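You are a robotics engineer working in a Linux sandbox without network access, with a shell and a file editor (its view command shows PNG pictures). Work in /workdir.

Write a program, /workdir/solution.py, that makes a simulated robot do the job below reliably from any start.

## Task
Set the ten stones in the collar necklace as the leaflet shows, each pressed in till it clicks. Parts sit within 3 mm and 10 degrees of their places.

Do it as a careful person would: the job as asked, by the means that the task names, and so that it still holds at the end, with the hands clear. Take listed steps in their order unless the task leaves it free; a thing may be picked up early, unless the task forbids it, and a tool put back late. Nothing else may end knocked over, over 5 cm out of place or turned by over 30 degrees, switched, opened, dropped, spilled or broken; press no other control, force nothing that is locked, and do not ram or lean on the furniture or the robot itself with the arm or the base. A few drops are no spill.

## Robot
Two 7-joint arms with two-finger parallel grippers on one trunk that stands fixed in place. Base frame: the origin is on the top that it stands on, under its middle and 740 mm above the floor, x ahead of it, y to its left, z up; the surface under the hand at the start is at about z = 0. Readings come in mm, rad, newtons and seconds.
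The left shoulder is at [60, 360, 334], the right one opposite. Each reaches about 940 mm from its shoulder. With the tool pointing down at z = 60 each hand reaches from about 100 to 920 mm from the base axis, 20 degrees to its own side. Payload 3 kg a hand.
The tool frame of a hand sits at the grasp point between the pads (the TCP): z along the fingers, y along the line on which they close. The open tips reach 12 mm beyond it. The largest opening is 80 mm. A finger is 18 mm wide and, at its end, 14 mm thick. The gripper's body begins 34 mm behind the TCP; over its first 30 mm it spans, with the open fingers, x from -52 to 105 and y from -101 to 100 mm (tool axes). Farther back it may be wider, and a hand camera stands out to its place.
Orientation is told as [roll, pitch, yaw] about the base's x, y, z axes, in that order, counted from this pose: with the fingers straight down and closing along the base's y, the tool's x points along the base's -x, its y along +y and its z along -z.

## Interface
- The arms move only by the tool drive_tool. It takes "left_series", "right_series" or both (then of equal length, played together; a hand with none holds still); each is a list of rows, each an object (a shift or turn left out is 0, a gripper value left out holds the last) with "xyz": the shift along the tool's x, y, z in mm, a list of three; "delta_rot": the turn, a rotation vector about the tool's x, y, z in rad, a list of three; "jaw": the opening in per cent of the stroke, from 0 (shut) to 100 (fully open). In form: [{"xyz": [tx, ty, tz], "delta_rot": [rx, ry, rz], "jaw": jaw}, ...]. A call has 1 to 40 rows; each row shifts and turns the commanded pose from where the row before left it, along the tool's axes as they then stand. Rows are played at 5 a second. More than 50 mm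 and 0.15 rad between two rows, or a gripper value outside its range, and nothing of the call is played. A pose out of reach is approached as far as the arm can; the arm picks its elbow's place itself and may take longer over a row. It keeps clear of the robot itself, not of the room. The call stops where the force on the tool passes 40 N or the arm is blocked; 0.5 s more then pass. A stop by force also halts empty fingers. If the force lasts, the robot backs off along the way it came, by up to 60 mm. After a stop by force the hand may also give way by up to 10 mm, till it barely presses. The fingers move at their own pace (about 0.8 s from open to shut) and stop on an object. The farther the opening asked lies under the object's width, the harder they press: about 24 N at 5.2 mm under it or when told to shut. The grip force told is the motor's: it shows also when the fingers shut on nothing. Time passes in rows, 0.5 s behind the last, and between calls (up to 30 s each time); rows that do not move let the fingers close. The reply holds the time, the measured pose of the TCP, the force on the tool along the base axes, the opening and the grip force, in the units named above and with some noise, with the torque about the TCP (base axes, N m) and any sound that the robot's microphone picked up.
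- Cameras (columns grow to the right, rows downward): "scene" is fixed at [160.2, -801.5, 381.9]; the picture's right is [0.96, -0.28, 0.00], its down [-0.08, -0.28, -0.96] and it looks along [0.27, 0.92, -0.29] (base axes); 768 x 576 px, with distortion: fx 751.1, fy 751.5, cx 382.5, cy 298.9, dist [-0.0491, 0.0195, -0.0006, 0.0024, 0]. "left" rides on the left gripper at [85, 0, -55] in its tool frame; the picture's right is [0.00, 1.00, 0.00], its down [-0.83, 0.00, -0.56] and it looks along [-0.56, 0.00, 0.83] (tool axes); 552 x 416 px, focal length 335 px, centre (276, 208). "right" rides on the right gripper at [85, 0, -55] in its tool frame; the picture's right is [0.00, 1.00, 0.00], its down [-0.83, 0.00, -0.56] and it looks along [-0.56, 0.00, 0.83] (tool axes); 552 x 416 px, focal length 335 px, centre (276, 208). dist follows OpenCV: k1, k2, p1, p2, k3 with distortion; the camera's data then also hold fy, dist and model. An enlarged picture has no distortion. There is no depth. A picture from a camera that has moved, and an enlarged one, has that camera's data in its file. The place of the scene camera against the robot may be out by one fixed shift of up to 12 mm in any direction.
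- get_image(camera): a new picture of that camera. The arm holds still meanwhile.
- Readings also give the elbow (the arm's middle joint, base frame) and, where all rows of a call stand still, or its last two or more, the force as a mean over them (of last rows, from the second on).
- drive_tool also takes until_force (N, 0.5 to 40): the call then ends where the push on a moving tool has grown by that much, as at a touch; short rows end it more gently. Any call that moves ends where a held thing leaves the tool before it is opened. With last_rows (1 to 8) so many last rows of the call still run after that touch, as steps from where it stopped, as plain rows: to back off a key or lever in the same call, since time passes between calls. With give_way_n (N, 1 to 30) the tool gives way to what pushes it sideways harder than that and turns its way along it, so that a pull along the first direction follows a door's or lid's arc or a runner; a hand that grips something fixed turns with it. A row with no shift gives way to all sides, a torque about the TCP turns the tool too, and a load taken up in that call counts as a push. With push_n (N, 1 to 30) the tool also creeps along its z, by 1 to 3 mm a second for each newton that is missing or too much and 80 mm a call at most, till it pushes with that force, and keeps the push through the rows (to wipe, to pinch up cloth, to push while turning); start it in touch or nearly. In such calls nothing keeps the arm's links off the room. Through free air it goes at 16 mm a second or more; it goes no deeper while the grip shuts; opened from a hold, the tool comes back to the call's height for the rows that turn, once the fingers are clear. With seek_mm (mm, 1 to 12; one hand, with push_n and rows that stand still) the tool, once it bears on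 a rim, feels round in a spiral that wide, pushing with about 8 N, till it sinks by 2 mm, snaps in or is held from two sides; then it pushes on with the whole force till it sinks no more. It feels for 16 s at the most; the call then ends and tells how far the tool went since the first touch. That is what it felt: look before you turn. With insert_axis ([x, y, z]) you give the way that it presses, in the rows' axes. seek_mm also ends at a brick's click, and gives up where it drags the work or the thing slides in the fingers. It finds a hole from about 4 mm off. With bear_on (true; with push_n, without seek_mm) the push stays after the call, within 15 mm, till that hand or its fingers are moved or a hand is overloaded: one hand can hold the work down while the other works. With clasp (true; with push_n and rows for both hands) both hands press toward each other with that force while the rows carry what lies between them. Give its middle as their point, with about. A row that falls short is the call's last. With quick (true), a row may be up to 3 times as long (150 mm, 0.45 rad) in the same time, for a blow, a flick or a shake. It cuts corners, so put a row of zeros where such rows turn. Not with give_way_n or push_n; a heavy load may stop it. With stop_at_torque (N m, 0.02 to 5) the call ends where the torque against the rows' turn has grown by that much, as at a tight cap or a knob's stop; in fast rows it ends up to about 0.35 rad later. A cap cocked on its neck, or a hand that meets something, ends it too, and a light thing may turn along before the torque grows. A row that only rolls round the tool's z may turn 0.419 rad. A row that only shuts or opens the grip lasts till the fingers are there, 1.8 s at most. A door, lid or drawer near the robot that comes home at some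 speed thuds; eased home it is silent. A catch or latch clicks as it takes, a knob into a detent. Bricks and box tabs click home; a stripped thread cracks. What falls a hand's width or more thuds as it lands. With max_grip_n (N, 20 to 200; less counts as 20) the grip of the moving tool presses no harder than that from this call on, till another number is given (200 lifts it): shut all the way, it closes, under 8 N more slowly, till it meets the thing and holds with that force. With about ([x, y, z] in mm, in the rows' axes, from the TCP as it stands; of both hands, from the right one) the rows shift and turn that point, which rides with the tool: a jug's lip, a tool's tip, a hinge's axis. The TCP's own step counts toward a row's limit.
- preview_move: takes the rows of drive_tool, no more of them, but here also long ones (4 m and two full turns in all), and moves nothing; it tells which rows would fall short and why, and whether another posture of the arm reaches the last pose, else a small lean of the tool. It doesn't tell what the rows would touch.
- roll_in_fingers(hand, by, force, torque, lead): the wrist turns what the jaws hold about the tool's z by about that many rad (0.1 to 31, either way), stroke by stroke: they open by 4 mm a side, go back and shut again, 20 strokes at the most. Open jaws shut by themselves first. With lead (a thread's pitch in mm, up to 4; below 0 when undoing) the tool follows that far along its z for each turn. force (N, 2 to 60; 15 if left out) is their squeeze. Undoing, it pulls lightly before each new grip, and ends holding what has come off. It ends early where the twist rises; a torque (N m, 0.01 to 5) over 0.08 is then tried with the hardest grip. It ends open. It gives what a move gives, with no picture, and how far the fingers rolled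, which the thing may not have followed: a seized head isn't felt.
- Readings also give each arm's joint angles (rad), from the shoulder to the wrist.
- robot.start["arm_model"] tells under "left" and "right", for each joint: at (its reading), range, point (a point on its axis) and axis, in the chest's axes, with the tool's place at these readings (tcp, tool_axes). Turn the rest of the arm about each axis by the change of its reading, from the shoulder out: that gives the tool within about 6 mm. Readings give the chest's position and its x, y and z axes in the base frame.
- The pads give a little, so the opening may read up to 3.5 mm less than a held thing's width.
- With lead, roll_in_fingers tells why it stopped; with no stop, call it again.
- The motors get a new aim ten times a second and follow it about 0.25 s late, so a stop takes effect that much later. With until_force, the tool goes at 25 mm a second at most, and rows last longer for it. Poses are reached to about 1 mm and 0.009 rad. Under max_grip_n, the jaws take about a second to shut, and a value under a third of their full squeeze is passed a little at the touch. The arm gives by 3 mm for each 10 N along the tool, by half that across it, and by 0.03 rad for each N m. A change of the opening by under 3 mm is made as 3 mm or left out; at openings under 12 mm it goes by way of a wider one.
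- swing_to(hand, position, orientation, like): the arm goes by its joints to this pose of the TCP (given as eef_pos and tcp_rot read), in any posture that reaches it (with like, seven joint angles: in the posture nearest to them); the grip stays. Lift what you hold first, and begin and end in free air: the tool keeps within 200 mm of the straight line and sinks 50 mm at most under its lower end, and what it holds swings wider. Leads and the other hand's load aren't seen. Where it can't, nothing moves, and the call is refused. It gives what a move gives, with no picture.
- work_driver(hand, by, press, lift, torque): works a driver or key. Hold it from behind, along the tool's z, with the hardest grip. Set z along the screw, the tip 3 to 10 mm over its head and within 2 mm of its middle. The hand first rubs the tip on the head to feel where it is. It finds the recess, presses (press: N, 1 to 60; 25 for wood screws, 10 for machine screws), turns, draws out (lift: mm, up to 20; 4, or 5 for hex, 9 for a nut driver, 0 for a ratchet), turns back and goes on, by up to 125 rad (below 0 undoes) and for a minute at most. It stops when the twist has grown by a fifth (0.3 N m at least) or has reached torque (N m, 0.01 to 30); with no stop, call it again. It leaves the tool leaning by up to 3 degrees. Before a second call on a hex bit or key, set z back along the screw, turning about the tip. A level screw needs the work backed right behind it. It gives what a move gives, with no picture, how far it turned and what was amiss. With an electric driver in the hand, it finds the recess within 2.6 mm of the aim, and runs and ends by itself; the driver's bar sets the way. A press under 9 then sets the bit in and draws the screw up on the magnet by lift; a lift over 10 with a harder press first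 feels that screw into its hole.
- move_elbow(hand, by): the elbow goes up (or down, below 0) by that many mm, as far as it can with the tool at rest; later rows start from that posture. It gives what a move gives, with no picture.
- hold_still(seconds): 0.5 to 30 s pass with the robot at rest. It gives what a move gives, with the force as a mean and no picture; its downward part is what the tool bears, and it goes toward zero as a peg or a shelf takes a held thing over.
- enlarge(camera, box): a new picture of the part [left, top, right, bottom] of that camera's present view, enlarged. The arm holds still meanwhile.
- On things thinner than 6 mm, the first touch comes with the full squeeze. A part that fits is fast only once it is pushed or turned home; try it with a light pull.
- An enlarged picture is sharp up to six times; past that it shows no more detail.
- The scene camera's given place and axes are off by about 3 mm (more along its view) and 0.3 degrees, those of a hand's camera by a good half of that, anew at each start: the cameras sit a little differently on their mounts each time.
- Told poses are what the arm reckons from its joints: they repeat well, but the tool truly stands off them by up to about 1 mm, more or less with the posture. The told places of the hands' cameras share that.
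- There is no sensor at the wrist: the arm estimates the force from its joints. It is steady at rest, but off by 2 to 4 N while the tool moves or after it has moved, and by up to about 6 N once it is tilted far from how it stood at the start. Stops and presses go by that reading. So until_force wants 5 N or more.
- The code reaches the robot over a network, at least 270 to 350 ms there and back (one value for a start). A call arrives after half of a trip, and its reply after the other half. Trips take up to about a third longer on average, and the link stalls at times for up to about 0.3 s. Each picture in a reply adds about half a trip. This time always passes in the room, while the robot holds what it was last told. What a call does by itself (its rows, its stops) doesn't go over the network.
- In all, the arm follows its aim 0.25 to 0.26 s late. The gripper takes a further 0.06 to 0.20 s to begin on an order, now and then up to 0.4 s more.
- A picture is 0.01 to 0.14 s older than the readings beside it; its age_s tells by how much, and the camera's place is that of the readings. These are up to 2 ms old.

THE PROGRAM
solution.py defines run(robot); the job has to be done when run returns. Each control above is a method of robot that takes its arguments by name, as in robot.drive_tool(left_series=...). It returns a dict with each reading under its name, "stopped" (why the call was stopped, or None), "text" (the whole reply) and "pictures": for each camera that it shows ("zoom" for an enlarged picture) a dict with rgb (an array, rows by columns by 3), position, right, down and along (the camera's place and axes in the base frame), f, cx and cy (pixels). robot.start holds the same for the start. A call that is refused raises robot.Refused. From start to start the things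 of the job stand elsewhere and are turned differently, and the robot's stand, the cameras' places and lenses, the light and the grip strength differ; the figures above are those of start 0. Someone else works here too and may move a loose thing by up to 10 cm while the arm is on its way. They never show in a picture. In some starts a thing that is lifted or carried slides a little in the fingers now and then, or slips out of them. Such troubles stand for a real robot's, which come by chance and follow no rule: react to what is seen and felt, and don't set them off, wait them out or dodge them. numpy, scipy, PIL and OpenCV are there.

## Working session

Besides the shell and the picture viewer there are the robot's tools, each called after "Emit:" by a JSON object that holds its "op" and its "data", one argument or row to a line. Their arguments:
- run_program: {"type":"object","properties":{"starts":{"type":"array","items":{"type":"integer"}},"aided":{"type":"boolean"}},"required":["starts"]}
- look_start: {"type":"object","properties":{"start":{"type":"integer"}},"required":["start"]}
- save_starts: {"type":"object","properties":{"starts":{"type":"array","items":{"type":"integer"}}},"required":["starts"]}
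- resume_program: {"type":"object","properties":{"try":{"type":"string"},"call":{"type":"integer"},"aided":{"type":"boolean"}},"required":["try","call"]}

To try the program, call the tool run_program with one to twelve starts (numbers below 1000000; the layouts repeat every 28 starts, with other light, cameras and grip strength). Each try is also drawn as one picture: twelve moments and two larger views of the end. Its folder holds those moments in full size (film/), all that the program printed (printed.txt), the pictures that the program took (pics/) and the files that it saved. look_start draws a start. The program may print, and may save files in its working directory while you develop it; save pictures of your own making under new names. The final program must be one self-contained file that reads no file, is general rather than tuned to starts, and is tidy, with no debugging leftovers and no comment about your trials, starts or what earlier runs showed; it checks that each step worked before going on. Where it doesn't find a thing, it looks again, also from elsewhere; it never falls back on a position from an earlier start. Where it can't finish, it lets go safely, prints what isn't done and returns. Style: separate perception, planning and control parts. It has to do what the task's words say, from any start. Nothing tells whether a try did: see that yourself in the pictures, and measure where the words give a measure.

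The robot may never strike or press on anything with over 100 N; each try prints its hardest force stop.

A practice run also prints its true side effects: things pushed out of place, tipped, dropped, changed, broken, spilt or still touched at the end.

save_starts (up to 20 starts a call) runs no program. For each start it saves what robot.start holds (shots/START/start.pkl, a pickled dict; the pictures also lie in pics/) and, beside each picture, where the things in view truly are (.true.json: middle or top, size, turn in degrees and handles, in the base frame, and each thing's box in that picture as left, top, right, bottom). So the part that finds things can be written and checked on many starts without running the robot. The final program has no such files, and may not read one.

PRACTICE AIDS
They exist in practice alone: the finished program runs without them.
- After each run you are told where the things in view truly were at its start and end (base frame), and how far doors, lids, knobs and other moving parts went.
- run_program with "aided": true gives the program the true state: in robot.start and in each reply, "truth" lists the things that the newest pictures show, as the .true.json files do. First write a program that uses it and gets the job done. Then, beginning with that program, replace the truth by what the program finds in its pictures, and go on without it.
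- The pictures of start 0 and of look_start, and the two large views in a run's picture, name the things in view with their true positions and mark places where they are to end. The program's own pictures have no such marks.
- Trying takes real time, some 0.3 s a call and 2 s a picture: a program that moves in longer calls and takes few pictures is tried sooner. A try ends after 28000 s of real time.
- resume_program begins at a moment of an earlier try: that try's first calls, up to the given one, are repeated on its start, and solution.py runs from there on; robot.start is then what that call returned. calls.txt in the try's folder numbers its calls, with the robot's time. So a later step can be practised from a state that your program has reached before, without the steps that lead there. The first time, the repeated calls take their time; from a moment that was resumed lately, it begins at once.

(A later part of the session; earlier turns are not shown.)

Emit:
{"op": "run_program", "data": {
  "starts": [70038,70012,70013,70014,70015,70016,70017,70018,70019,70020,70021,70022],
  "aided": false
}}

```text
start 70038: the program ran to its end; ended at 562 s after 450 calls; force stops 0; side effects: none; picture: runs/063_start70038/film.png
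truly, at the start (base frame, mm): oval stone middle [340.0, -219.0, 8.0], turned -173.0 degrees; pear stone middle [317.0, 128.0, 8.0], turned 97.0 degrees; square stone middle [395.0, 249.0, 8.0], turned 37.0 degrees; round stone middle [485.0, -221.0, 8.0], turned 131.0 degrees; round stone middle [221.0, 119.0, 8.0], turned 179.0 degrees; round stone middle [199.0, -257.0, 8.0], turned -155.0 degrees; square stone middle [523.0, -25.0, 8.0], turned -154.0 degrees; round stone middle [321.0, 172.0, 8.0], turned -88.0 degrees; round stone middle [176.0, -75.0, 8.0], turned -105.0 degrees; round stone middle [143.0, 194.0, 8.0], turned -14.0 degrees; sealed paste carton middle [690.0, 360.0, 45.0], turned -86.0 degrees; leaflet middle [657.0, -15.0, 133.0], turned -87.0 degrees
truly, at the end (base frame, mm): oval stone middle [307.0, -40.0, 31.0], turned 90.0 degrees; pear stone middle [261.0, -40.0, 31.0], turned -90.0 degrees; square stone middle [315.0, -77.0, 31.0], turned 0.0 degrees; round stone middle [337.0, -106.0, 31.0], turned 91.0 degrees; round stone middle [368.0, 44.0, 31.0], turned 120.0 degrees; round stone middle [277.0, -76.0, 31.0], turned -120.0 degrees; square stone middle [315.0, -3.0, 31.0], turned 90.0 degrees; round stone middle [337.0, 26.0, 31.0], turned -31.0 degrees; round stone middle [368.0, -124.0, 31.0], turned 179.0 degrees; round stone middle [277.0, -4.0, 31.0], turned -90.0 degrees; sealed paste carton middle [690.0, 360.0, 45.0], turned -86.0 degrees
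All ten stones are set.

start 70012: the program ran to its end; ended at 645 s after 503 calls; force stops 0; side effects: none; picture: runs/063_start70012/film.png
truly, at the start (base frame, mm): oval stone middle [401.0, -233.0, 8.0], turned 24.0 degrees; pear stone middle [199.0, 70.0, 8.0], turned 163.0 degrees; square stone middle [337.0, 251.0, 8.0], turned -66.0 degrees; round stone middle [333.0, -203.0, 8.0], turned 2.0 degrees; round stone middle [282.0, 200.0, 8.0], turned -16.0 degrees; round stone middle [196.0, -46.0, 8.0], turned 65.0 degrees; square stone middle [499.0, -76.0, 8.0], turned -13.0 degrees; round stone middle [225.0, 236.0, 8.0], turned 125.0 degrees; round stone middle [445.0, -209.0, 8.0], turned -160.0 degrees; round stone middle [455.0, 170.0, 8.0], turned -62.0 degrees; leaflet middle [646.0, -27.0, 133.0], turned -94.0 degrees; sealed paste carton middle [690.0, 410.0, 45.0], turned -86.0 degrees
truly, at the end (base frame, mm): oval stone middle [307.0, 10.0, 31.0], turned -90.0 degrees; pear stone middle [261.0, 10.0, 31.0], turned -90.0 degrees; square stone middle [315.0, 47.0, 31.0], turned 0.0 degrees; round stone middle [337.0, -56.0, 31.0], turned -60.0 degrees; round stone middle [368.0, 94.0, 31.0], turned -90.0 degrees; round stone middle [277.0, 46.0, 31.0], turned 30.0 degrees; square stone middle [315.0, -27.0, 31.0], turned 0.0 degrees; round stone middle [337.0, 77.0, 31.0], turned 60.0 degrees; round stone middle [368.0, -74.0, 31.0], turned -180.0 degrees; round stone middle [277.0, -26.0, 31.0], turned -30.0 degrees; sealed paste carton middle [690.0, 410.0, 45.0], turned -86.0 degrees
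right yellow stone: the right hand stopped in row 8 (right hand): the held thing left the tool; the commanded pose is now the measured one
right yellow stone: the stone needs another grip
right yellow stone: the stone needs another grip
All ten stones are set.

start 70013: the program ran to its end; ended at 550 s after 433 calls; force stops 0; side effects: none; picture: runs/063_start70013/film.png
truly, at the start (base frame, mm): oval stone middle [173.0, -61.0, 8.0], turned -142.0 degrees; pear stone middle [142.0, 56.0, 8.0], turned 65.0 degrees; square stone middle [228.0, 116.0, 8.0], turned -154.0 degrees; round stone middle [377.0, -338.0, 8.0], turned 103.0 degrees; round stone middle [400.0, 284.0, 8.0], turned -31.0 degrees; round stone middle [350.0, -271.0, 8.0], turned 103.0 degrees; square stone middle [540.0, -319.0, 8.0], turned -122.0 degrees; round stone middle [410.0, 134.0, 8.0], turned 136.0 degrees; round stone middle [203.0, -238.0, 8.0], turned -14.0 degrees; round stone middle [517.0, 66.0, 8.0], turned -115.0 degrees; leaflet middle [667.0, 39.0, 133.0], turned -90.0 degrees; sealed paste carton middle [690.0, 360.0, 45.0], turned -86.0 degrees
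truly, at the end (base frame, mm): oval stone middle [307.0, -40.0, 31.0], turned 90.0 degrees; pear stone middle [262.0, -40.0, 31.0], turned -90.0 degrees; square stone middle [315.0, -3.0, 31.0], turned 180.0 degrees; round stone middle [337.0, -106.0, 31.0], turned 60.0 degrees; round stone middle [368.0, 44.0, 31.0], turned -30.0 degrees; round stone middle [277.0, -76.0, 31.0], turned 90.0 degrees; square stone middle [315.0, -77.0, 31.0], turned 0.0 degrees; round stone middle [337.0, 27.0, 31.0], turned -120.0 degrees; round stone middle [368.0, -124.0, 31.0], turned 89.0 degrees; round stone middle [277.0, -4.0, 31.0], turned -150.0 degrees; sealed paste carton middle [690.0, 360.0, 45.0], turned -86.0 degrees
right green stone: the stone has shifted in the fingers
All ten stones are set.

start 70014: the program ran to its end; ended at 546 s after 440 calls; force stops 0; side effects: none; picture: runs/063_start70014/film.png
truly, at the start (base frame, mm): oval stone middle [291.0, -114.0, 8.0], turned -6.0 degrees; pear stone middle [120.0, 44.0, 8.0], turned -54.0 degrees; square stone middle [358.0, 378.0, 8.0], turned -9.0 degrees; round stone middle [265.0, -171.0, 8.0], turned 51.0 degrees; round stone middle [330.0, 232.0, 8.0], turned 170.0 degrees; round stone middle [301.0, -224.0, 8.0], turned -153.0 degrees; square stone middle [204.0, -118.0, 8.0], turned 129.0 degrees; round stone middle [178.0, 298.0, 8.0], turned -43.0 degrees; round stone middle [368.0, -190.0, 8.0], turned 92.0 degrees; round stone middle [221.0, 230.0, 8.0], turned -46.0 degrees; leaflet middle [589.0, 6.0, 133.0], turned -95.0 degrees; sealed paste carton middle [640.0, 460.0, 45.0], turned -86.0 degrees
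truly, at the end (base frame, mm): oval stone middle [257.0, 60.0, 31.0], turned -90.0 degrees; pear stone middle [211.0, 60.0, 31.0], turned -90.0 degrees; square stone middle [265.0, 23.0, 31.0], turned -89.0 degrees; round stone middle [287.0, -6.0, 31.0], turned 119.0 degrees; round stone middle [318.0, 144.0, 31.0], turned -180.0 degrees; round stone middle [227.0, 24.0, 31.0], turned -91.0 degrees; square stone middle [265.0, 97.0, 31.0], turned -90.0 degrees; round stone middle [287.0, 127.0, 31.0], turned -30.0 degrees; round stone middle [318.0, -24.0, 31.0], turned 60.0 degrees; round stone middle [227.0, 96.0, 31.0], turned -120.0 degrees; sealed paste carton middle [640.0, 460.0, 45.0], turned -86.0 degrees
All ten stones are set.

start 70015: the program ran to its end; ended at 552 s after 438 calls; force stops 0; side effects: none; picture: runs/063_start70015/film.png
truly, at the start (base frame, mm): oval stone middle [109.0, 35.0, 8.0], turned -31.0 degrees; pear stone middle [254.0, 266.0, 8.0], turned 81.0 degrees; square stone middle [289.0, 218.0, 8.0], turned -55.0 degrees; round stone middle [310.0, -80.0, 8.0], turned -91.0 degrees; round stone middle [131.0, -44.0, 8.0], turned -18.0 degrees; round stone middle [289.0, -169.0, 8.0], turned -60.0 degrees; square stone middle [335.0, -193.0, 8.0], turned -55.0 degrees; round stone middle [189.0, 299.0, 8.0], turned -40.0 degrees; round stone middle [143.0, -159.0, 8.0], turned 121.0 degrees; round stone middle [107.0, 80.0, 8.0], turned 3.0 degrees; leaflet middle [606.0, -18.0, 133.0], turned -90.0 degrees; sealed paste carton middle [640.0, 460.0, 45.0], turned -86.0 degrees
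truly, at the end (base frame, mm): oval stone middle [257.0, 60.0, 31.0], turned -90.0 degrees; pear stone middle [211.0, 60.0, 31.0], turned -90.0 degrees; square stone middle [265.0, 97.0, 31.0], turned -90.0 degrees; round stone middle [287.0, -6.0, 31.0], turned 150.0 degrees; round stone middle [318.0, 144.0, 31.0], turned -90.0 degrees; round stone middle [227.0, 24.0, 31.0], turned -90.0 degrees; square stone middle [265.0, 23.0, 31.0], turned 2.0 degrees; round stone middle [287.0, 126.0, 31.0], turned -60.0 degrees; round stone middle [318.0, -24.0, 31.0], turned -150.0 degrees; round stone middle [227.0, 96.0, 31.0], turned -60.0 degrees; sealed paste carton middle [640.0, 460.0, 45.0], turned -86.0 degrees
left pink stone: the stone is no longer where it was
All ten stones are set.

start 70016: the program ran to its end; ended at 475 s after 391 calls; force stops 0; side effects: none; picture: runs/063_start70016/film.png
truly, at the start (base frame, mm): oval stone middle [409.0, -249.0, 8.0], turned 151.0 degrees; pear stone middle [514.0, 68.0, 8.0], turned 119.0 degrees; square stone middle [169.0, 88.0, 8.0], turned 126.0 degrees; round stone middle [394.0, -146.0, 8.0], turned 122.0 degrees; round stone middle [225.0, 236.0, 8.0], turned -176.0 degrees; round stone middle [515.0, -177.0, 8.0], turned 104.0 degrees; square stone middle [195.0, -60.0, 8.0], turned -99.0 degrees; round stone middle [237.0, 338.0, 8.0], turned 19.0 degrees; round stone middle [342.0, -134.0, 8.0], turned -27.0 degrees; round stone middle [198.0, 173.0, 8.0], turned 64.0 degrees; leaflet middle [651.0, 136.0, 133.0], turned -88.0 degrees; sealed paste carton middle [690.0, 460.0, 45.0], turned -86.0 degrees
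truly, at the end (base frame, mm): oval stone middle [307.0, 60.0, 31.0], turned 90.0 degrees; pear stone middle [261.0, 60.0, 31.0], turned -90.0 degrees; square stone middle [315.0, 97.0, 31.0], turned 90.0 degrees; round stone middle [337.0, -6.0, 31.0], turned 90.0 degrees; round stone middle [368.0, 144.0, 31.0], turned 120.0 degrees; round stone middle [277.0, 24.0, 31.0], turned 120.0 degrees; square stone middle [315.0, 23.0, 31.0], turned -90.0 degrees; round stone middle [337.0, 126.0, 31.0], turned -90.0 degrees; round stone middle [368.0, -24.0, 31.0], turned -60.0 degrees; round stone middle [277.0, 96.0, 31.0], turned 0.0 degrees; sealed paste carton middle [690.0, 460.0, 45.0], turned -86.0 degrees; leaflet middle [651.0, 136.0, 133.0], turned -88.0 degrees
All ten stones are set.

start 70017: the program ran to its end; ended at 492 s after 420 calls; force stops 0; side effects: none; picture: runs/063_start70017/film.png
truly, at the start (base frame, mm): oval stone middle [430.0, -341.0, 8.0], turned -25.0 degrees; pear stone middle [340.0, 233.0, 8.0], turned -131.0 degrees; square stone middle [275.0, 128.0, 8.0], turned -58.0 degrees; round stone middle [447.0, -251.0, 8.0], turned 27.0 degrees; round stone middle [182.0, 32.0, 8.0], turned -70.0 degrees; round stone middle [493.0, -210.0, 8.0], turned 151.0 degrees; square stone middle [356.0, -273.0, 8.0], turned 139.0 degrees; round stone middle [503.0, 62.0, 8.0], turned 98.0 degrees; round stone middle [505.0, 8.0, 8.0], turned 150.0 degrees; round stone middle [500.0, 125.0, 8.0], turned 128.0 degrees; sealed paste carton middle [690.0, 360.0, 45.0], turned -86.0 degrees; leaflet middle [646.0, -108.0, 133.0], turned -91.0 degrees
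truly, at the end (base frame, mm): oval stone middle [307.0, -40.0, 31.0], turned -90.0 degrees; pear stone middle [262.0, -40.0, 31.0], turned -90.0 degrees; square stone middle [315.0, -3.0, 31.0], turned -90.0 degrees; round stone middle [337.0, -106.0, 31.0], turned -30.0 degrees; round stone middle [368.0, -124.0, 31.0], turned -30.0 degrees; round stone middle [277.0, -76.0, 31.0], turned 180.0 degrees; square stone middle [315.0, -77.0, 31.0], turned -179.0 degrees; round stone middle [337.0, 27.0, 31.0], turned 120.0 degrees; round stone middle [368.0, 44.0, 31.0], turned 120.0 degrees; round stone middle [277.0, -4.0, 31.0], turned 121.0 degrees; sealed paste carton middle [690.0, 360.0, 45.0], turned -86.0 degrees; leaflet middle [646.0, -108.0, 133.0], turned -91.0 degrees
All ten stones are set.

start 70018: the program ran to its end; ended at 561 s after 445 calls; force stops 0; side effects: none; picture: runs/063_start70018/film.png
truly, at the start (base frame, mm): oval stone middle [202.0, -275.0, 8.0], turned 73.0 degrees; pear stone middle [353.0, 269.0, 8.0], turned -14.0 degrees; square stone middle [178.0, 205.0, 8.0], turned 38.0 degrees; round stone middle [281.0, -110.0, 8.0], turned 93.0 degrees; round stone middle [322.0, 331.0, 8.0], turned 0.0 degrees; round stone middle [67.0, -53.0, 8.0], turned 56.0 degrees; square stone middle [414.0, -123.0, 8.0], turned -38.0 degrees; round stone middle [180.0, 342.0, 8.0], turned 128.0 degrees; round stone middle [458.0, -70.0, 8.0], turned -112.0 degrees; round stone middle [292.0, 254.0, 8.0], turned -132.0 degrees; leaflet middle [610.0, 31.0, 133.0], turned -88.0 degrees; sealed paste carton middle [640.0, 460.0, 45.0], turned -86.0 degrees
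truly, at the end (base frame, mm): oval stone middle [257.0, 60.0, 31.0], turned -90.0 degrees; pear stone middle [211.0, 60.0, 31.0], turned -90.0 degrees; square stone middle [265.0, 97.0, 31.0], turned 0.0 degrees; round stone middle [287.0, 127.0, 31.0], turned 60.0 degrees; round stone middle [318.0, 144.0, 31.0], turned -60.0 degrees; round stone middle [227.0, 24.0, 31.0], turned -30.0 degrees; square stone middle [265.0, 23.0, 31.0], turned 0.0 degrees; round stone middle [287.0, -6.0, 31.0], turned 90.0 degrees; round stone middle [318.0, -24.0, 31.0], turned -90.0 degrees; round stone middle [227.0, 96.0, 31.0], turned 150.0 degrees; sealed paste carton middle [640.0, 460.0, 45.0], turned -86.0 degrees
All ten stones are set.

start 70019: the program ran to its end; ended at 488 s after 398 calls; force stops 0; side effects: none; picture: runs/063_start70019/film.png
truly, at the start (base frame, mm): oval stone middle [215.0, -164.0, 8.0], turned 173.0 degrees; pear stone middle [392.0, 207.0, 8.0], turned 164.0 degrees; square stone middle [315.0, 319.0, 8.0], turned -137.0 degrees; round stone middle [309.0, -150.0, 8.0], turned 53.0 degrees; round stone middle [332.0, 176.0, 8.0], turned 36.0 degrees; round stone middle [209.0, -224.0, 8.0], turned -1.0 degrees; square stone middle [440.0, -258.0, 8.0], turned -8.0 degrees; round stone middle [201.0, 128.0, 8.0], turned -14.0 degrees; round stone middle [489.0, -276.0, 8.0], turned -84.0 degrees; round stone middle [518.0, 77.0, 8.0], turned -27.0 degrees; leaflet middle [658.0, 20.0, 133.0], turned -92.0 degrees; sealed paste carton middle [690.0, 410.0, 45.0], turned -86.0 degrees
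truly, at the end (base frame, mm): oval stone middle [307.0, 10.0, 31.0], turned -90.0 degrees; pear stone middle [261.0, 10.0, 31.0], turned -90.0 degrees; square stone middle [315.0, 47.0, 31.0], turned -180.0 degrees; round stone middle [337.0, -56.0, 31.0], turned -29.0 degrees; round stone middle [368.0, 94.0, 31.0], turned 61.0 degrees; round stone middle [277.0, -26.0, 31.0], turned 60.0 degrees; square stone middle [315.0, -27.0, 31.0], turned -90.0 degrees; round stone middle [337.0, 76.0, 31.0], turned -120.0 degrees; round stone middle [368.0, -74.0, 31.0], turned -60.0 degrees; round stone middle [277.0, 46.0, 31.0], turned -60.0 degrees; sealed paste carton middle [690.0, 410.0, 45.0], turned -86.0 degrees
All ten stones are set.

start 70020: the program ran to its end; ended at 529 s after 447 calls; force stops 0; side effects: none; picture: runs/063_start70020/film.png
truly, at the start (base frame, mm): oval stone middle [319.0, -182.0, 8.0], turned -49.0 degrees; pear stone middle [396.0, 158.0, 8.0], turned -172.0 degrees; square stone middle [272.0, 191.0, 8.0], turned -157.0 degrees; round stone middle [301.0, 302.0, 8.0], turned -78.0 degrees; round stone middle [517.0, -105.0, 8.0], turned 130.0 degrees; square stone middle [408.0, -334.0, 8.0], turned 174.0 degrees; round stone middle [278.0, 136.0, 8.0], turned 43.0 degrees; round stone middle [304.0, -302.0, 8.0], turned 74.0 degrees; round stone middle [519.0, 125.0, 8.0], turned 77.0 degrees; sealed paste carton middle [690.0, 360.0, 45.0], turned -86.0 degrees; leaflet middle [659.0, -95.0, 133.0], turned -92.0 degrees
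truly, at the end (base frame, mm): oval stone middle [307.0, -40.0, 31.0], turned -89.0 degrees; pear stone middle [262.0, -40.0, 31.0], turned -90.0 degrees; square stone middle [315.0, -3.0, 31.0], turned 180.0 degrees; round stone middle [337.0, -106.0, 31.0], turned 60.0 degrees; round stone middle [368.0, 44.0, 31.0], turned -150.0 degrees; round stone middle [277.0, -4.0, 31.0], turned 150.0 degrees; square stone middle [315.0, -77.0, 31.0], turned -88.0 degrees; round stone middle [337.0, 27.0, 31.0], turned 120.0 degrees; round stone middle [368.0, -124.0, 31.0], turned 150.0 degrees; round stone middle [277.0, -76.0, 31.0], turned 61.0 degrees; sealed paste carton middle [690.0, 360.0, 45.0], turned -86.0 degrees; leaflet middle [659.0, -95.0, 133.0], turned -92.0 degrees
middle red stone: the right hand stopped in row 5 (right hand): the held thing left the tool; the commanded pose is now the measured one
left yellow stone: the stone is no longer where it was
All ten stones are set.

start 70021: the program ran to its end; ended at 614 s after 512 calls; force stops 0; side effects: none; picture: runs/063_start70021/film.png
truly, at the start (base frame, mm): oval stone middle [428.0, -192.0, 8.0], turned 136.0 degrees; pear stone middle [154.0, 249.0, 8.0], turned 86.0 degrees; square stone middle [362.0, 214.0, 8.0], turned -21.0 degrees; round stone middle [327.0, -123.0, 8.0], turned -179.0 degrees; round stone middle [424.0, 237.0, 8.0], turned 98.0 degrees; round stone middle [253.0, -131.0, 8.0], turned -5.0 degrees; square stone middle [323.0, -177.0, 8.0], turned -52.0 degrees; round stone middle [243.0, 218.0, 8.0], turned -165.0 degrees; round stone middle [203.0, -215.0, 8.0], turned -134.0 degrees; round stone middle [363.0, 273.0, 8.0], turned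 46.0 degrees; leaflet middle [652.0, -16.0, 133.0], turned -86.0 degrees; sealed paste carton middle [690.0, 460.0, 45.0], turned -86.0 degrees
truly, at the end (base frame, mm): oval stone middle [307.0, 60.0, 31.0], turned 90.0 degrees; pear stone middle [261.0, 60.0, 31.0], turned -90.0 degrees; square stone middle [315.0, 97.0, 31.0], turned -1.0 degrees; round stone middle [337.0, -6.0, 31.0], turned 119.0 degrees; round stone middle [368.0, 144.0, 31.0], turned 120.0 degrees; round stone middle [277.0, 24.0, 31.0], turned 0.0 degrees; square stone middle [315.0, 23.0, 31.0], turned 0.0 degrees; round stone middle [337.0, 126.0, 31.0], turned 119.0 degrees; round stone middle [368.0, -24.0, 31.0], turned -60.0 degrees; round stone middle [277.0, 96.0, 31.0], turned 60.0 degrees; sealed paste carton middle [690.0, 460.0, 45.0], turned -86.0 degrees
middle purple stone: the right hand stopped in row 15 (right hand): the held thing left the tool; the commanded pose is now the measured one
left green stone: the left hand stopped in row 6 (left hand): the held thing left the tool; the commanded pose is now the measured one
left green stone: the stone needs another grip
right green stone: the right hand stopped in row 12 (right hand): the held thing left the tool; the commanded pose is now the measured one
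All ten stones are set.

start 70022: the program ran to its end; ended at 566 s after 464 calls; force stops 0; side effects: none; picture: runs/063_start70022/film.png
truly, at the start (base frame, mm): oval stone middle [336.0, -229.0, 8.0], turned -6.0 degrees; pear stone middle [384.0, 223.0, 8.0], turned -12.0 degrees; square stone middle [180.0, 37.0, 8.0], turned -25.0 degrees; round stone middle [161.0, -194.0, 8.0], turned 34.0 degrees; round stone middle [527.0, 202.0, 8.0], turned 74.0 degrees; round stone middle [522.0, -27.0, 8.0], turned -10.0 degrees; square stone middle [157.0, -42.0, 8.0], turned -147.0 degrees; round stone middle [116.0, 208.0, 8.0], turned -84.0 degrees; round stone middle [367.0, -95.0, 8.0], turned 92.0 degrees; round stone middle [455.0, 213.0, 8.0], turned 40.0 degrees; leaflet middle [652.0, -6.0, 133.0], turned -90.0 degrees; sealed paste carton middle [690.0, 460.0, 45.0], turned -86.0 degrees
truly, at the end (base frame, mm): oval stone middle [307.0, 60.0, 31.0], turned -90.0 degrees; pear stone middle [261.0, 60.0, 31.0], turned -90.0 degrees; square stone middle [315.0, 97.0, 31.0], turned 90.0 degrees; round stone middle [337.0, -6.0, 31.0], turned 121.0 degrees; round stone middle [368.0, 144.0, 31.0], turned 59.0 degrees; round stone middle [277.0, 24.0, 31.0], turned 0.0 degrees; square stone middle [315.0, 23.0, 31.0], turned -90.0 degrees; round stone middle [337.0, 126.0, 31.0], turned -91.0 degrees; round stone middle [368.0, -24.0, 31.0], turned 60.0 degrees; round stone middle [277.0, 96.0, 31.0], turned 91.0 degrees; sealed paste carton middle [690.0, 460.0, 45.0], turned -86.0 degrees
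All ten stones are set.
```

Emit:
{"op": "run_program", "data": {
  "starts": [70023,70024,70025,70026,70027,70028,70029,70030,70031,70032,70033,70034],
  "aided": false
}}

```text
start 70023: the program ran to its end; ended at 512 s after 429 calls; force stops 0; side effects: none; picture: runs/064_start70023/film.png
truly, at the start (base frame, mm): oval stone middle [274.0, -210.0, 8.0], turned 149.0 degrees; pear stone middle [446.0, 147.0, 8.0], turned 88.0 degrees; square stone middle [402.0, 138.0, 8.0], turned 172.0 degrees; round stone middle [202.0, -278.0, 8.0], turned -35.0 degrees; round stone middle [243.0, 317.0, 8.0], turned -138.0 degrees; round stone middle [289.0, -282.0, 8.0], turned 144.0 degrees; square stone middle [369.0, -272.0, 8.0], turned 98.0 degrees; round stone middle [493.0, 284.0, 8.0], turned -104.0 degrees; round stone middle [468.0, -275.0, 8.0], turned -176.0 degrees; round stone middle [353.0, 203.0, 8.0], turned -131.0 degrees; leaflet middle [622.0, 31.0, 133.0], turned -97.0 degrees; sealed paste carton middle [690.0, 360.0, 45.0], turned -86.0 degrees
truly, at the end (base frame, mm): oval stone middle [307.0, -40.0, 31.0], turned -90.0 degrees; pear stone middle [261.0, -40.0, 31.0], turned -90.0 degrees; square stone middle [315.0, -3.0, 31.0], turned -90.0 degrees; round stone middle [337.0, -106.0, 31.0], turned -60.0 degrees; round stone middle [368.0, 44.0, 31.0], turned 120.0 degrees; round stone middle [277.0, -76.0, 31.0], turned -150.0 degrees; square stone middle [315.0, -77.0, 31.0], turned 90.0 degrees; round stone middle [337.0, 26.0, 31.0], turned -90.0 degrees; round stone middle [368.0, -124.0, 31.0], turned -120.0 degrees; round stone middle [277.0, -4.0, 31.0], turned -120.0 degrees; sealed paste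 carton middle [690.0, 360.0, 45.0], turned -86.0 degrees
right green stone: the stone is no longer where it was
right yellow stone: the stone needs another grip
All ten stones are set.

start 70024: the program ran to its end; ended at 582 s after 446 calls; force stops 0; side effects: none; picture: runs/064_start70024/film.png
truly, at the start (base frame, mm): oval stone middle [304.0, -204.0, 8.0], turned -127.0 degrees; pear stone middle [113.0, 202.0, 8.0], turned -174.0 degrees; square stone middle [142.0, 77.0, 8.0], turned 177.0 degrees; round stone middle [332.0, -144.0, 8.0], turned -12.0 degrees; round stone middle [435.0, 270.0, 8.0], turned 177.0 degrees; round stone middle [96.0, 67.0, 8.0], turned 42.0 degrees; square stone middle [445.0, 101.0, 8.0], turned -85.0 degrees; round stone middle [124.0, 155.0, 8.0], turned 160.0 degrees; round stone middle [227.0, -130.0, 8.0], turned -37.0 degrees; round stone middle [262.0, 286.0, 8.0], turned -46.0 degrees; sealed paste carton middle [640.0, 460.0, 45.0], turned -86.0 degrees; leaflet middle [587.0, 23.0, 133.0], turned -85.0 degrees
truly, at the end (base frame, mm): oval stone middle [257.0, 60.0, 31.0], turned -90.0 degrees; pear stone middle [211.0, 60.0, 31.0], turned -90.0 degrees; square stone middle [265.0, 97.0, 31.0], turned 90.0 degrees; round stone middle [287.0, -6.0, 31.0], turned -90.0 degrees; round stone middle [318.0, 144.0, 31.0], turned 148.0 degrees; round stone middle [227.0, 96.0, 31.0], turned -120.0 degrees; square stone middle [265.0, 23.0, 31.0], turned -90.0 degrees; round stone middle [287.0, 126.0, 31.0], turned 90.0 degrees; round stone middle [318.0, -24.0, 31.0], turned 30.0 degrees; round stone middle [227.0, 24.0, 31.0], turned -120.0 degrees; sealed paste carton middle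 [640.0, 460.0, 45.0], turned -86.0 degrees
All ten stones are set.

start 70025: the program ran to its end; ended at 487 s after 409 calls; force stops 0; side effects: none; picture: runs/064_start70025/film.png
truly, at the start (base frame, mm): oval stone middle [491.0, -53.0, 8.0], turned -99.0 degrees; pear stone middle [532.0, 118.0, 8.0], turned 165.0 degrees; square stone middle [348.0, 379.0, 8.0], turned -46.0 degrees; round stone middle [369.0, -126.0, 8.0], turned -133.0 degrees; round stone middle [523.0, 291.0, 8.0], turned 142.0 degrees; round stone middle [449.0, -255.0, 8.0], turned -85.0 degrees; square stone middle [158.0, 48.0, 8.0], turned -12.0 degrees; round stone middle [348.0, 297.0, 8.0], turned 68.0 degrees; round stone middle [406.0, -76.0, 8.0], turned 120.0 degrees; round stone middle [226.0, 256.0, 8.0], turned -96.0 degrees; leaflet middle [663.0, 114.0, 133.0], turned -90.0 degrees; sealed paste carton middle [690.0, 510.0, 45.0], turned -86.0 degrees
truly, at the end (base frame, mm): oval stone middle [307.0, 110.0, 31.0], turned -90.0 degrees; pear stone middle [261.0, 110.0, 31.0], turned -91.0 degrees; square stone middle [315.0, 73.0, 31.0], turned -180.0 degrees; round stone middle [337.0, 44.0, 31.0], turned 150.0 degrees; round stone middle [368.0, 194.0, 31.0], turned 119.0 degrees; round stone middle [277.0, 74.0, 31.0], turned -90.0 degrees; square stone middle [315.0, 147.0, 31.0], turned -1.0 degrees; round stone middle [337.0, 176.0, 31.0], turned 121.0 degrees; round stone middle [368.0, 26.0, 31.0], turned 90.0 degrees; round stone middle [277.0, 146.0, 31.0], turned -180.0 degrees; sealed paste carton middle [690.0, 510.0, 45.0], turned -86.0 degrees; leaflet middle [663.0, 114.0, 133.0], turned -90.0 degrees; end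 loop middle [425.0, -506.0, 16.0], turned -90.0 degrees
All ten stones are set.

start 70026: the program ran to its end; ended at 471 s after 401 calls; force stops 0; side effects: none; picture: runs/064_start70026/film.png
truly, at the start (base frame, mm): oval stone middle [287.0, -220.0, 8.0], turned -42.0 degrees; pear stone middle [158.0, 97.0, 8.0], turned 143.0 degrees; square stone middle [324.0, -106.0, 8.0], turned -95.0 degrees; round stone middle [380.0, -123.0, 8.0], turned -9.0 degrees; round stone middle [305.0, 245.0, 8.0], turned 164.0 degrees; round stone middle [300.0, -175.0, 8.0], turned 23.0 degrees; square stone middle [353.0, -229.0, 8.0], turned 94.0 degrees; round stone middle [181.0, 147.0, 8.0], turned -14.0 degrees; round stone middle [172.0, 53.0, 8.0], turned -130.0 degrees; round stone middle [379.0, 225.0, 8.0], turned -56.0 degrees; leaflet middle [623.0, -9.0, 133.0], turned -96.0 degrees; sealed paste carton middle [690.0, 460.0, 45.0], turned -86.0 degrees
truly, at the end (base frame, mm): oval stone middle [307.0, 60.0, 31.0], turned 90.0 degrees; pear stone middle [261.0, 60.0, 31.0], turned -90.0 degrees; square stone middle [315.0, 97.0, 31.0], turned -90.0 degrees; round stone middle [337.0, -6.0, 31.0], turned -90.0 degrees; round stone middle [368.0, 144.0, 31.0], turned 90.0 degrees; round stone middle [277.0, 24.0, 31.0], turned 0.0 degrees; square stone middle [315.0, 23.0, 31.0], turned 0.0 degrees; round stone middle [337.0, 126.0, 31.0], turned -90.0 degrees; round stone middle [368.0, -24.0, 31.0], turned -60.0 degrees; round stone middle [277.0, 96.0, 31.0], turned -30.0 degrees; sealed paste carton middle [690.0, 460.0, 45.0], turned -86.0 degrees
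All ten stones are set.

start 70027: the program ran to its end; ended at 551 s after 453 calls; force stops 0; side effects: none; picture: runs/064_start70027/film.png
truly, at the start (base frame, mm): oval stone middle [297.0, -245.0, 8.0], turned 24.0 degrees; pear stone middle [257.0, 281.0, 8.0], turned -90.0 degrees; square stone middle [209.0, 141.0, 8.0], turned 137.0 degrees; round stone middle [206.0, -247.0, 8.0], turned 147.0 degrees; round stone middle [322.0, 259.0, 8.0], turned 49.0 degrees; round stone middle [518.0, -173.0, 8.0], turned 78.0 degrees; square stone middle [366.0, -238.0, 8.0], turned -19.0 degrees; round stone middle [400.0, 111.0, 8.0], turned -80.0 degrees; round stone middle [374.0, -313.0, 8.0], turned -139.0 degrees; round stone middle [358.0, 179.0, 8.0], turned -25.0 degrees; leaflet middle [652.0, -24.0, 133.0], turned -87.0 degrees; sealed paste carton middle [690.0, 360.0, 45.0], turned -86.0 degrees
truly, at the end (base frame, mm): oval stone middle [307.0, -40.0, 31.0], turned 90.0 degrees; pear stone middle [262.0, -40.0, 31.0], turned -90.0 degrees; square stone middle [315.0, -3.0, 31.0], turned 90.0 degrees; round stone middle [337.0, -106.0, 31.0], turned -120.0 degrees; round stone middle [368.0, 44.0, 31.0], turned 0.0 degrees; round stone middle [277.0, -76.0, 31.0], turned 90.0 degrees; square stone middle [315.0, -77.0, 31.0], turned -180.0 degrees; round stone middle [337.0, 27.0, 31.0], turned 0.0 degrees; round stone middle [368.0, -124.0, 31.0], turned -149.0 degrees; round stone middle [277.0, -4.0, 31.0], turned 0.0 degrees; sealed paste carton middle [690.0, 360.0, 45.0], turned -86.0 degrees
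right green stone: the right hand stopped in row 11 (right hand): the held thing left the tool; the commanded pose is now the measured one
All ten stones are set.

start 70028: the program ran to its end; ended at 616 s after 473 calls; force stops 0; side effects: none; picture: runs/064_start70028/film.png
truly, at the start (base frame, mm): oval stone middle [232.0, -175.0, 8.0], turned -131.0 degrees; pear stone middle [327.0, 254.0, 8.0], turned 114.0 degrees; square stone middle [197.0, 40.0, 8.0], turned 173.0 degrees; round stone middle [503.0, 161.0, 8.0], turned -19.0 degrees; round stone middle [466.0, 245.0, 8.0], turned -84.0 degrees; round stone middle [245.0, -216.0, 8.0], turned -178.0 degrees; square stone middle [166.0, 107.0, 8.0], turned 79.0 degrees; round stone middle [496.0, 307.0, 8.0], turned -97.0 degrees; round stone middle [365.0, -145.0, 8.0], turned -90.0 degrees; round stone middle [397.0, 269.0, 8.0], turned 171.0 degrees; leaflet middle [645.0, 24.0, 133.0], turned -85.0 degrees; sealed paste carton middle [690.0, 460.0, 45.0], turned -86.0 degrees
truly, at the end (base frame, mm): oval stone middle [307.0, 60.0, 31.0], turned -89.0 degrees; pear stone middle [261.0, 60.0, 31.0], turned -90.0 degrees; square stone middle [315.0, 97.0, 31.0], turned -180.0 degrees; round stone middle [337.0, 126.0, 31.0], turned 29.0 degrees; round stone middle [368.0, 144.0, 31.0], turned -120.0 degrees; round stone middle [277.0, 24.0, 31.0], turned -120.0 degrees; square stone middle [315.0, 23.0, 31.0], turned 91.0 degrees; round stone middle [337.0, -6.0, 31.0], turned -121.0 degrees; round stone middle [368.0, -24.0, 31.0], turned -120.0 degrees; round stone middle [277.0, 96.0, 31.0], turned 180.0 degrees; sealed paste carton middle [690.0, 460.0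, 45.0], turned -86.0 degrees
middle red stone: the stone is no longer where it was
left green stone: the stone cannot be set as it sits in the fingers
left blue stone: the stone needs another grip
All ten stones are set.

start 70029: the program ran to its end; ended at 578 s after 450 calls; force stops 0; side effects: none; picture: runs/064_start70029/film.png
truly, at the start (base frame, mm): oval stone middle [357.0, -139.0, 8.0], turned -62.0 degrees; pear stone middle [367.0, 230.0, 8.0], turned -81.0 degrees; square stone middle [160.0, 37.0, 8.0], turned 39.0 degrees; round stone middle [322.0, -208.0, 8.0], turned -167.0 degrees; round stone middle [424.0, 237.0, 8.0], turned 83.0 degrees; round stone middle [202.0, 2.0, 8.0], turned 162.0 degrees; square stone middle [267.0, -352.0, 8.0], turned -177.0 degrees; round stone middle [164.0, 267.0, 8.0], turned 173.0 degrees; round stone middle [256.0, -151.0, 8.0], turned 66.0 degrees; round stone middle [390.0, 142.0, 8.0], turned 169.0 degrees; leaflet middle [611.0, 10.0, 133.0], turned -90.0 degrees; sealed paste carton middle [690.0, 410.0, 45.0], turned -86.0 degrees
truly, at the end (base frame, mm): oval stone middle [307.0, 10.0, 31.0], turned -90.0 degrees; pear stone middle [261.0, 10.0, 31.0], turned -90.0 degrees; square stone middle [315.0, 47.0, 31.0], turned 0.0 degrees; round stone middle [337.0, -56.0, 31.0], turned 150.0 degrees; round stone middle [368.0, 94.0, 31.0], turned 90.0 degrees; round stone middle [277.0, 46.0, 31.0], turned -180.0 degrees; square stone middle [315.0, -27.0, 31.0], turned -179.0 degrees; round stone middle [337.0, 76.0, 31.0], turned 60.0 degrees; round stone middle [368.0, -74.0, 31.0], turned 120.0 degrees; round stone middle [277.0, -26.0, 31.0], turned -120.0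 degrees; sealed paste carton middle [690.0, 410.0, 45.0], turned -86.0 degrees
All ten stones are set.

start 70030: the program ran to its end; ended at 568 s after 464 calls; force stops 0; side effects: none; picture: runs/064_start70030/film.png
truly, at the start (base frame, mm): oval stone middle [128.0, -140.0, 8.0], turned -79.0 degrees; pear stone middle [337.0, 258.0, 8.0], turned 139.0 degrees; square stone middle [267.0, 144.0, 8.0], turned 154.0 degrees; round stone middle [447.0, -328.0, 8.0], turned 54.0 degrees; round stone middle [324.0, 110.0, 8.0], turned -97.0 degrees; round stone middle [437.0, -235.0, 8.0], turned -71.0 degrees; square stone middle [399.0, -308.0, 8.0], turned -88.0 degrees; round stone middle [396.0, 244.0, 8.0], turned 166.0 degrees; round stone middle [296.0, -192.0, 8.0], turned -24.0 degrees; round stone middle [159.0, 204.0, 8.0], turned -165.0 degrees; leaflet middle [633.0, -127.0, 133.0], turned -92.0 degrees; sealed paste carton middle [690.0, 360.0, 45.0], turned -86.0 degrees; end loop middle [425.0, -656.0, 16.0], turned -90.0 degrees; flat bead middle [300.0, -620.0, 5.0], turned 90.0 degrees
truly, at the end (base frame, mm): oval stone middle [307.0, -40.0, 31.0], turned 90.0 degrees; pear stone middle [262.0, -40.0, 31.0], turned -90.0 degrees; square stone middle [315.0, -3.0, 31.0], turned -90.0 degrees; round stone middle [337.0, -106.0, 31.0], turned 29.0 degrees; round stone middle [368.0, 44.0, 31.0], turned -60.0 degrees; round stone middle [277.0, -76.0, 31.0], turned -90.0 degrees; square stone middle [315.0, -77.0, 31.0], turned 1.0 degrees; round stone middle [337.0, 27.0, 31.0], turned -120.0 degrees; round stone middle [368.0, -124.0, 31.0], turned -60.0 degrees; round stone middle [277.0, -4.0, 31.0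], turned 120.0 degrees; sealed paste carton middle [690.0, 360.0, 45.0], turned -86.0 degrees; leaflet middle [633.0, -127.0, 133.0], turned -92.0 degrees
left blue stone: the left hand stopped in row 7 (left hand): the held thing left the tool; the commanded pose is now the measured one
right blue stone: the stone is no longer where it was
All ten stones are set.

start 70031: the program ran to its end; ended at 490 s after 417 calls; force stops 0; side effects: none; picture: runs/064_start70031/film.png
truly, at the start (base frame, mm): oval stone middle [426.0, -214.0, 8.0], turned 134.0 degrees; pear stone middle [331.0, 162.0, 8.0], turned 147.0 degrees; square stone middle [238.0, 114.0, 8.0], turned -35.0 degrees; round stone middle [355.0, -376.0, 8.0], turned 121.0 degrees; round stone middle [401.0, 147.0, 8.0], turned 105.0 degrees; round stone middle [476.0, -238.0, 8.0], turned -171.0 degrees; square stone middle [333.0, -200.0, 8.0], turned -30.0 degrees; round stone middle [292.0, 285.0, 8.0], turned -133.0 degrees; round stone middle [95.0, -132.0, 8.0], turned -47.0 degrees; round stone middle [402.0, 95.0, 8.0], turned -15.0 degrees; leaflet middle [636.0, 5.0, 133.0], turned -93.0 degrees; sealed paste carton middle [690.0, 360.0, 45.0], turned -86.0 degrees
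truly, at the end (base frame, mm): oval stone middle [307.0, -40.0, 31.0], turned 90.0 degrees; pear stone middle [261.0, -40.0, 31.0], turned -90.0 degrees; square stone middle [315.0, -3.0, 31.0], turned -90.0 degrees; round stone middle [337.0, -106.0, 31.0], turned 90.0 degrees; round stone middle [368.0, 44.0, 31.0], turned 120.0 degrees; round stone middle [277.0, -76.0, 31.0], turned -150.0 degrees; square stone middle [315.0, -77.0, 31.0], turned 1.0 degrees; round stone middle [337.0, 26.0, 31.0], turned 150.0 degrees; round stone middle [368.0, -124.0, 31.0], turned 30.0 degrees; round stone middle [277.0, -4.0, 31.0], turned 60.0 degrees; sealed paste carton middle [690.0, 360.0, 45.0], turned -86.0 degrees
All ten stones are set.

start 70032: the program ran to its end; ended at 526 s after 421 calls; force stops 0; side effects: none; picture: runs/064_start70032/film.png
truly, at the start (base frame, mm): oval stone middle [95.0, -45.0, 8.0], turned -48.0 degrees; pear stone middle [398.0, 287.0, 8.0], turned -54.0 degrees; square stone middle [68.0, 184.0, 8.0], turned -36.0 degrees; round stone middle [157.0, -144.0, 8.0], turned 52.0 degrees; round stone middle [473.0, 74.0, 8.0], turned 161.0 degrees; round stone middle [418.0, -223.0, 8.0], turned -108.0 degrees; square stone middle [378.0, -178.0, 8.0], turned 128.0 degrees; round stone middle [452.0, 232.0, 8.0], turned -37.0 degrees; round stone middle [296.0, -146.0, 8.0], turned 48.0 degrees; round stone middle [328.0, 202.0, 8.0], turned 51.0 degrees; leaflet middle [605.0, 54.0, 133.0], turned -89.0 degrees; sealed paste carton middle [640.0, 410.0, 45.0], turned -86.0 degrees
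truly, at the end (base frame, mm): oval stone middle [257.0, 10.0, 31.0], turned 89.0 degrees; pear stone middle [211.0, 10.0, 31.0], turned -90.0 degrees; square stone middle [265.0, 47.0, 31.0], turned -90.0 degrees; round stone middle [287.0, -56.0, 31.0], turned 120.0 degrees; round stone middle [318.0, 94.0, 31.0], turned 151.0 degrees; round stone middle [227.0, -26.0, 31.0], turned -119.0 degrees; square stone middle [265.0, -27.0, 31.0], turned -179.0 degrees; round stone middle [287.0, 76.0, 31.0], turned -30.0 degrees; round stone middle [318.0, -74.0, 31.0], turned 0.0 degrees; round stone middle [227.0, 46.0, 31.0], turned 90.0 degrees; sealed paste carton middle [640.0, 410.0, 45.0], turned -86.0 degrees
All ten stones are set.

start 70033: the program ran to its end; ended at 582 s after 472 calls; force stops 0; side effects: none; picture: runs/064_start70033/film.png
truly, at the start (base frame, mm): oval stone middle [374.0, -157.0, 8.0], turned -69.0 degrees; pear stone middle [464.0, -38.0, 8.0], turned 54.0 degrees; square stone middle [353.0, 173.0, 8.0], turned -10.0 degrees; round stone middle [127.0, -232.0, 8.0], turned -164.0 degrees; round stone middle [374.0, 224.0, 8.0], turned -36.0 degrees; round stone middle [234.0, -151.0, 8.0], turned 105.0 degrees; square stone middle [129.0, -44.0, 8.0], turned 68.0 degrees; round stone middle [237.0, 291.0, 8.0], turned -70.0 degrees; round stone middle [285.0, -178.0, 8.0], turned -143.0 degrees; round stone middle [336.0, 307.0, 8.0], turned -144.0 degrees; leaflet middle [604.0, -8.0, 133.0], turned -89.0 degrees; sealed paste carton middle [640.0, 410.0, 45.0], turned -86.0 degrees
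truly, at the end (base frame, mm): oval stone middle [257.0, 10.0, 31.0], turned -90.0 degrees; pear stone middle [211.0, 10.0, 31.0], turned -90.0 degrees; square stone middle [265.0, 47.0, 31.0], turned 90.0 degrees; round stone middle [287.0, -56.0, 31.0], turned -60.0 degrees; round stone middle [318.0, 94.0, 31.0], turned -30.0 degrees; round stone middle [227.0, 46.0, 31.0], turned -180.0 degrees; square stone middle [265.0, -27.0, 31.0], turned 90.0 degrees; round stone middle [287.0, 77.0, 31.0], turned -180.0 degrees; round stone middle [318.0, -74.0, 31.0], turned -90.0 degrees; round stone middle [227.0, -26.0, 31.0], turned 150.0 degrees; sealed paste carton middle [640.0, 410.0, 45.0], turned -86.0 degrees
middle red stone: the stone is no longer where it was
All ten stones are set.

start 70034: the program ran to its end; ended at 511 s after 416 calls; force stops 0; side effects: none; picture: runs/064_start70034/film.png
truly, at the start (base frame, mm): oval stone middle [509.0, -198.0, 8.0], turned 106.0 degrees; pear stone middle [202.0, -99.0, 8.0], turned -131.0 degrees; square stone middle [199.0, -29.0, 8.0], turned 65.0 degrees; round stone middle [127.0, -197.0, 8.0], turned -12.0 degrees; round stone middle [224.0, 156.0, 8.0], turned -122.0 degrees; round stone middle [312.0, -190.0, 8.0], turned -76.0 degrees; square stone middle [328.0, -323.0, 8.0], turned 94.0 degrees; round stone middle [370.0, 320.0, 8.0], turned 74.0 degrees; round stone middle [168.0, 19.0, 8.0], turned -141.0 degrees; round stone middle [125.0, 141.0, 8.0], turned 76.0 degrees; leaflet middle [649.0, -25.0, 133.0], turned -92.0 degrees; sealed paste carton middle [690.0, 360.0, 45.0], turned -86.0 degrees; end loop middle [425.0, -656.0, 16.0], turned -90.0 degrees
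truly, at the end (base frame, mm): oval stone middle [307.0, -40.0, 31.0], turned 90.0 degrees; pear stone middle [262.0, -40.0, 31.0], turned -90.0 degrees; square stone middle [315.0, -3.0, 31.0], turned 90.0 degrees; round stone middle [337.0, -106.0, 31.0], turned 60.0 degrees; round stone middle [368.0, 44.0, 31.0], turned -180.0 degrees; round stone middle [277.0, -4.0, 31.0], turned -120.0 degrees; square stone middle [315.0, -77.0, 31.0], turned 90.0 degrees; round stone middle [337.0, 27.0, 31.0], turned 120.0 degrees; round stone middle [368.0, -124.0, 31.0], turned -60.0 degrees; round stone middle [277.0, -76.0, 31.0], turned 0.0 degrees; sealed paste carton middle [690.0, 360.0, 45.0], turned -86.0 degrees
All ten stones are set.
```

Emit:
{"op": "run_program", "data": {
  "starts": [70035,70036,70037,70039],
  "aided": false
}}

```text
start 70035: the program ran to its end; ended at 497 s after 424 calls; force stops 0; side effects: none; picture: runs/065_start70035/film.png
truly, at the start (base frame, mm): oval stone middle [245.0, -182.0, 8.0], turned 146.0 degrees; pear stone middle [449.0, 274.0, 8.0], turned 147.0 degrees; round stone middle [322.0, -141.0, 8.0], turned 29.0 degrees; round stone middle [356.0, 227.0, 8.0], turned 154.0 degrees; round stone middle [234.0, -139.0, 8.0], turned -77.0 degrees; square stone middle [380.0, -99.0, 8.0], turned -129.0 degrees; round stone middle [520.0, 108.0, 8.0], turned -169.0 degrees; round stone middle [497.0, -65.0, 8.0], turned 142.0 degrees; round stone middle [348.0, 406.0, 8.0], turned -156.0 degrees; sealed paste carton middle [690.0, 460.0, 45.0], turned -86.0 degrees; leaflet middle [661.0, 74.0, 133.0], turned -90.0 degrees
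truly, at the end (base frame, mm): oval stone middle [307.0, 60.0, 31.0], turned -90.0 degrees; pear stone middle [261.0, 60.0, 31.0], turned -90.0 degrees; square stone middle [315.0, 97.0, 31.0], turned -180.0 degrees; round stone middle [337.0, -6.0, 31.0], turned -30.0 degrees; round stone middle [368.0, 144.0, 31.0], turned 150.0 degrees; round stone middle [277.0, 96.0, 31.0], turned 0.0 degrees; square stone middle [315.0, 23.0, 31.0], turned -89.0 degrees; round stone middle [337.0, 126.0, 31.0], turned -150.0 degrees; round stone middle [368.0, -24.0, 31.0], turned 149.0 degrees; round stone middle [277.0, 24.0, 31.0], turned -180.0 degrees; sealed paste carton middle [690.0, 460.0, 45.0], turned -86.0 degrees
right yellow stone: the stone is no longer where it was
All ten stones are set.

start 70036: the program ran to its end; ended at 547 s after 426 calls; force stops 0; side effects: none; picture: runs/065_start70036/film.png
truly, at the start (base frame, mm): oval stone middle [150.0, -186.0, 8.0], turned 91.0 degrees; pear stone middle [164.0, 142.0, 8.0], turned 157.0 degrees; square stone middle [386.0, 286.0, 8.0], turned 86.0 degrees; round stone middle [405.0, -164.0, 8.0], turned -64.0 degrees; round stone middle [341.0, 225.0, 8.0], turned -111.0 degrees; round stone middle [206.0, -71.0, 8.0], turned -19.0 degrees; square stone middle [337.0, -317.0, 8.0], turned 144.0 degrees; round stone middle [193.0, 187.0, 8.0], turned 10.0 degrees; round stone middle [115.0, -19.0, 8.0], turned -101.0 degrees; round stone middle [495.0, 229.0, 8.0], turned -110.0 degrees; leaflet middle [646.0, 51.0, 133.0], turned -89.0 degrees; sealed paste carton middle [690.0, 460.0, 45.0], turned -86.0 degrees; end loop middle [425.0, -556.0, 16.0], turned -90.0 degrees
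truly, at the end (base frame, mm): oval stone middle [307.0, 60.0, 31.0], turned -90.0 degrees; pear stone middle [261.0, 60.0, 31.0], turned -90.0 degrees; square stone middle [315.0, 97.0, 31.0], turned 3.0 degrees; round stone middle [337.0, -6.0, 31.0], turned -120.0 degrees; round stone middle [368.0, 144.0, 31.0], turned -90.0 degrees; round stone middle [277.0, 96.0, 31.0], turned -60.0 degrees; square stone middle [315.0, 23.0, 31.0], turned 179.0 degrees; round stone middle [337.0, 127.0, 31.0], turned -60.0 degrees; round stone middle [368.0, -24.0, 31.0], turned 151.0 degrees; round stone middle [277.0, 24.0, 31.0], turned -120.0 degrees; sealed paste carton middle [690.0, 460.0, 45.0], turned -86.0 degrees
All ten stones are set.

start 70037: the program ran to its end; ended at 622 s after 482 calls; force stops 0; side effects: none; picture: runs/065_start70037/film.png
truly, at the start (base frame, mm): pear stone middle [332.0, 132.0, 8.0], turned -14.0 degrees; square stone middle [412.0, 294.0, 8.0], turned -162.0 degrees; round stone middle [371.0, -244.0, 8.0], turned 179.0 degrees; round stone middle [516.0, 220.0, 8.0], turned -73.0 degrees; round stone middle [184.0, -173.0, 8.0], turned -124.0 degrees; square stone middle [305.0, -227.0, 8.0], turned -113.0 degrees; round stone middle [312.0, 173.0, 8.0], turned -96.0 degrees; round stone middle [377.0, -291.0, 8.0], turned 126.0 degrees; round stone middle [455.0, 209.0, 8.0], turned -25.0 degrees; leaflet middle [636.0, -82.0, 133.0], turned -95.0 degrees; sealed paste carton middle [690.0, 360.0, 45.0], turned -86.0 degrees
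truly, at the end (base frame, mm): oval stone middle [307.0, -40.0, 31.0], turned 90.0 degrees; pear stone middle [261.0, -40.0, 31.0], turned -90.0 degrees; square stone middle [315.0, -77.0, 31.0], turned -179.0 degrees; round stone middle [337.0, -106.0, 31.0], turned 120.0 degrees; round stone middle [368.0, 44.0, 31.0], turned -90.0 degrees; round stone middle [277.0, -4.0, 31.0], turned -60.0 degrees; square stone middle [315.0, -3.0, 31.0], turned 0.0 degrees; round stone middle [337.0, 26.0, 31.0], turned -30.0 degrees; round stone middle [368.0, -124.0, 31.0], turned 120.0 degrees; round stone middle [277.0, -76.0, 31.0], turned 0.0 degrees; sealed paste carton middle [690.0, 360.0, 45.0], turned -86.0 degrees; leaflet middle [636.0, -82.0, 133.0], turned -95.0 degrees
middle purple stone: the left hand stopped in row 4 (left hand): the held thing left the tool; the commanded pose is now the measured one
All ten stones are set.

start 70039: the program ran to its end; ended at 521 s after 429 calls; force stops 0; side effects: none; picture: runs/065_start70039/film.png
truly, at the start (base frame, mm): oval stone middle [308.0, -279.0, 8.0], turned 36.0 degrees; pear stone middle [337.0, 124.0, 8.0], turned -30.0 degrees; square stone middle [523.0, 99.0, 8.0], turned -119.0 degrees; round stone middle [402.0, -229.0, 8.0], turned -158.0 degrees; round stone middle [152.0, 178.0, 8.0], turned -123.0 degrees; round stone middle [328.0, -181.0, 8.0], turned 0.0 degrees; square stone middle [499.0, -200.0, 8.0], turned 76.0 degrees; round stone middle [463.0, 146.0, 8.0], turned 113.0 degrees; round stone middle [271.0, 126.0, 8.0], turned 55.0 degrees; round stone middle [217.0, 76.0, 8.0], turned 64.0 degrees; sealed paste carton middle [690.0, 360.0, 45.0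], turned -86.0 degrees; leaflet middle [650.0, -77.0, 133.0], turned -91.0 degrees
truly, at the end (base frame, mm): oval stone middle [307.0, -40.0, 31.0], turned 90.0 degrees; pear stone middle [261.0, -40.0, 31.0], turned -90.0 degrees; square stone middle [315.0, -3.0, 31.0], turned -90.0 degrees; round stone middle [337.0, -106.0, 31.0], turned 120.0 degrees; round stone middle [368.0, -124.0, 31.0], turned 150.0 degrees; round stone middle [277.0, -76.0, 31.0], turned -61.0 degrees; square stone middle [315.0, -77.0, 31.0], turned -179.0 degrees; round stone middle [337.0, 26.0, 31.0], turned 150.0 degrees; round stone middle [368.0, 44.0, 31.0], turned 90.0 degrees; round stone middle [277.0, -4.0, 31.0], turned 60.0 degrees; sealed paste carton middle [690.0, 360.0, 45.0], turned -86.0 degrees
All ten stones are set.
```

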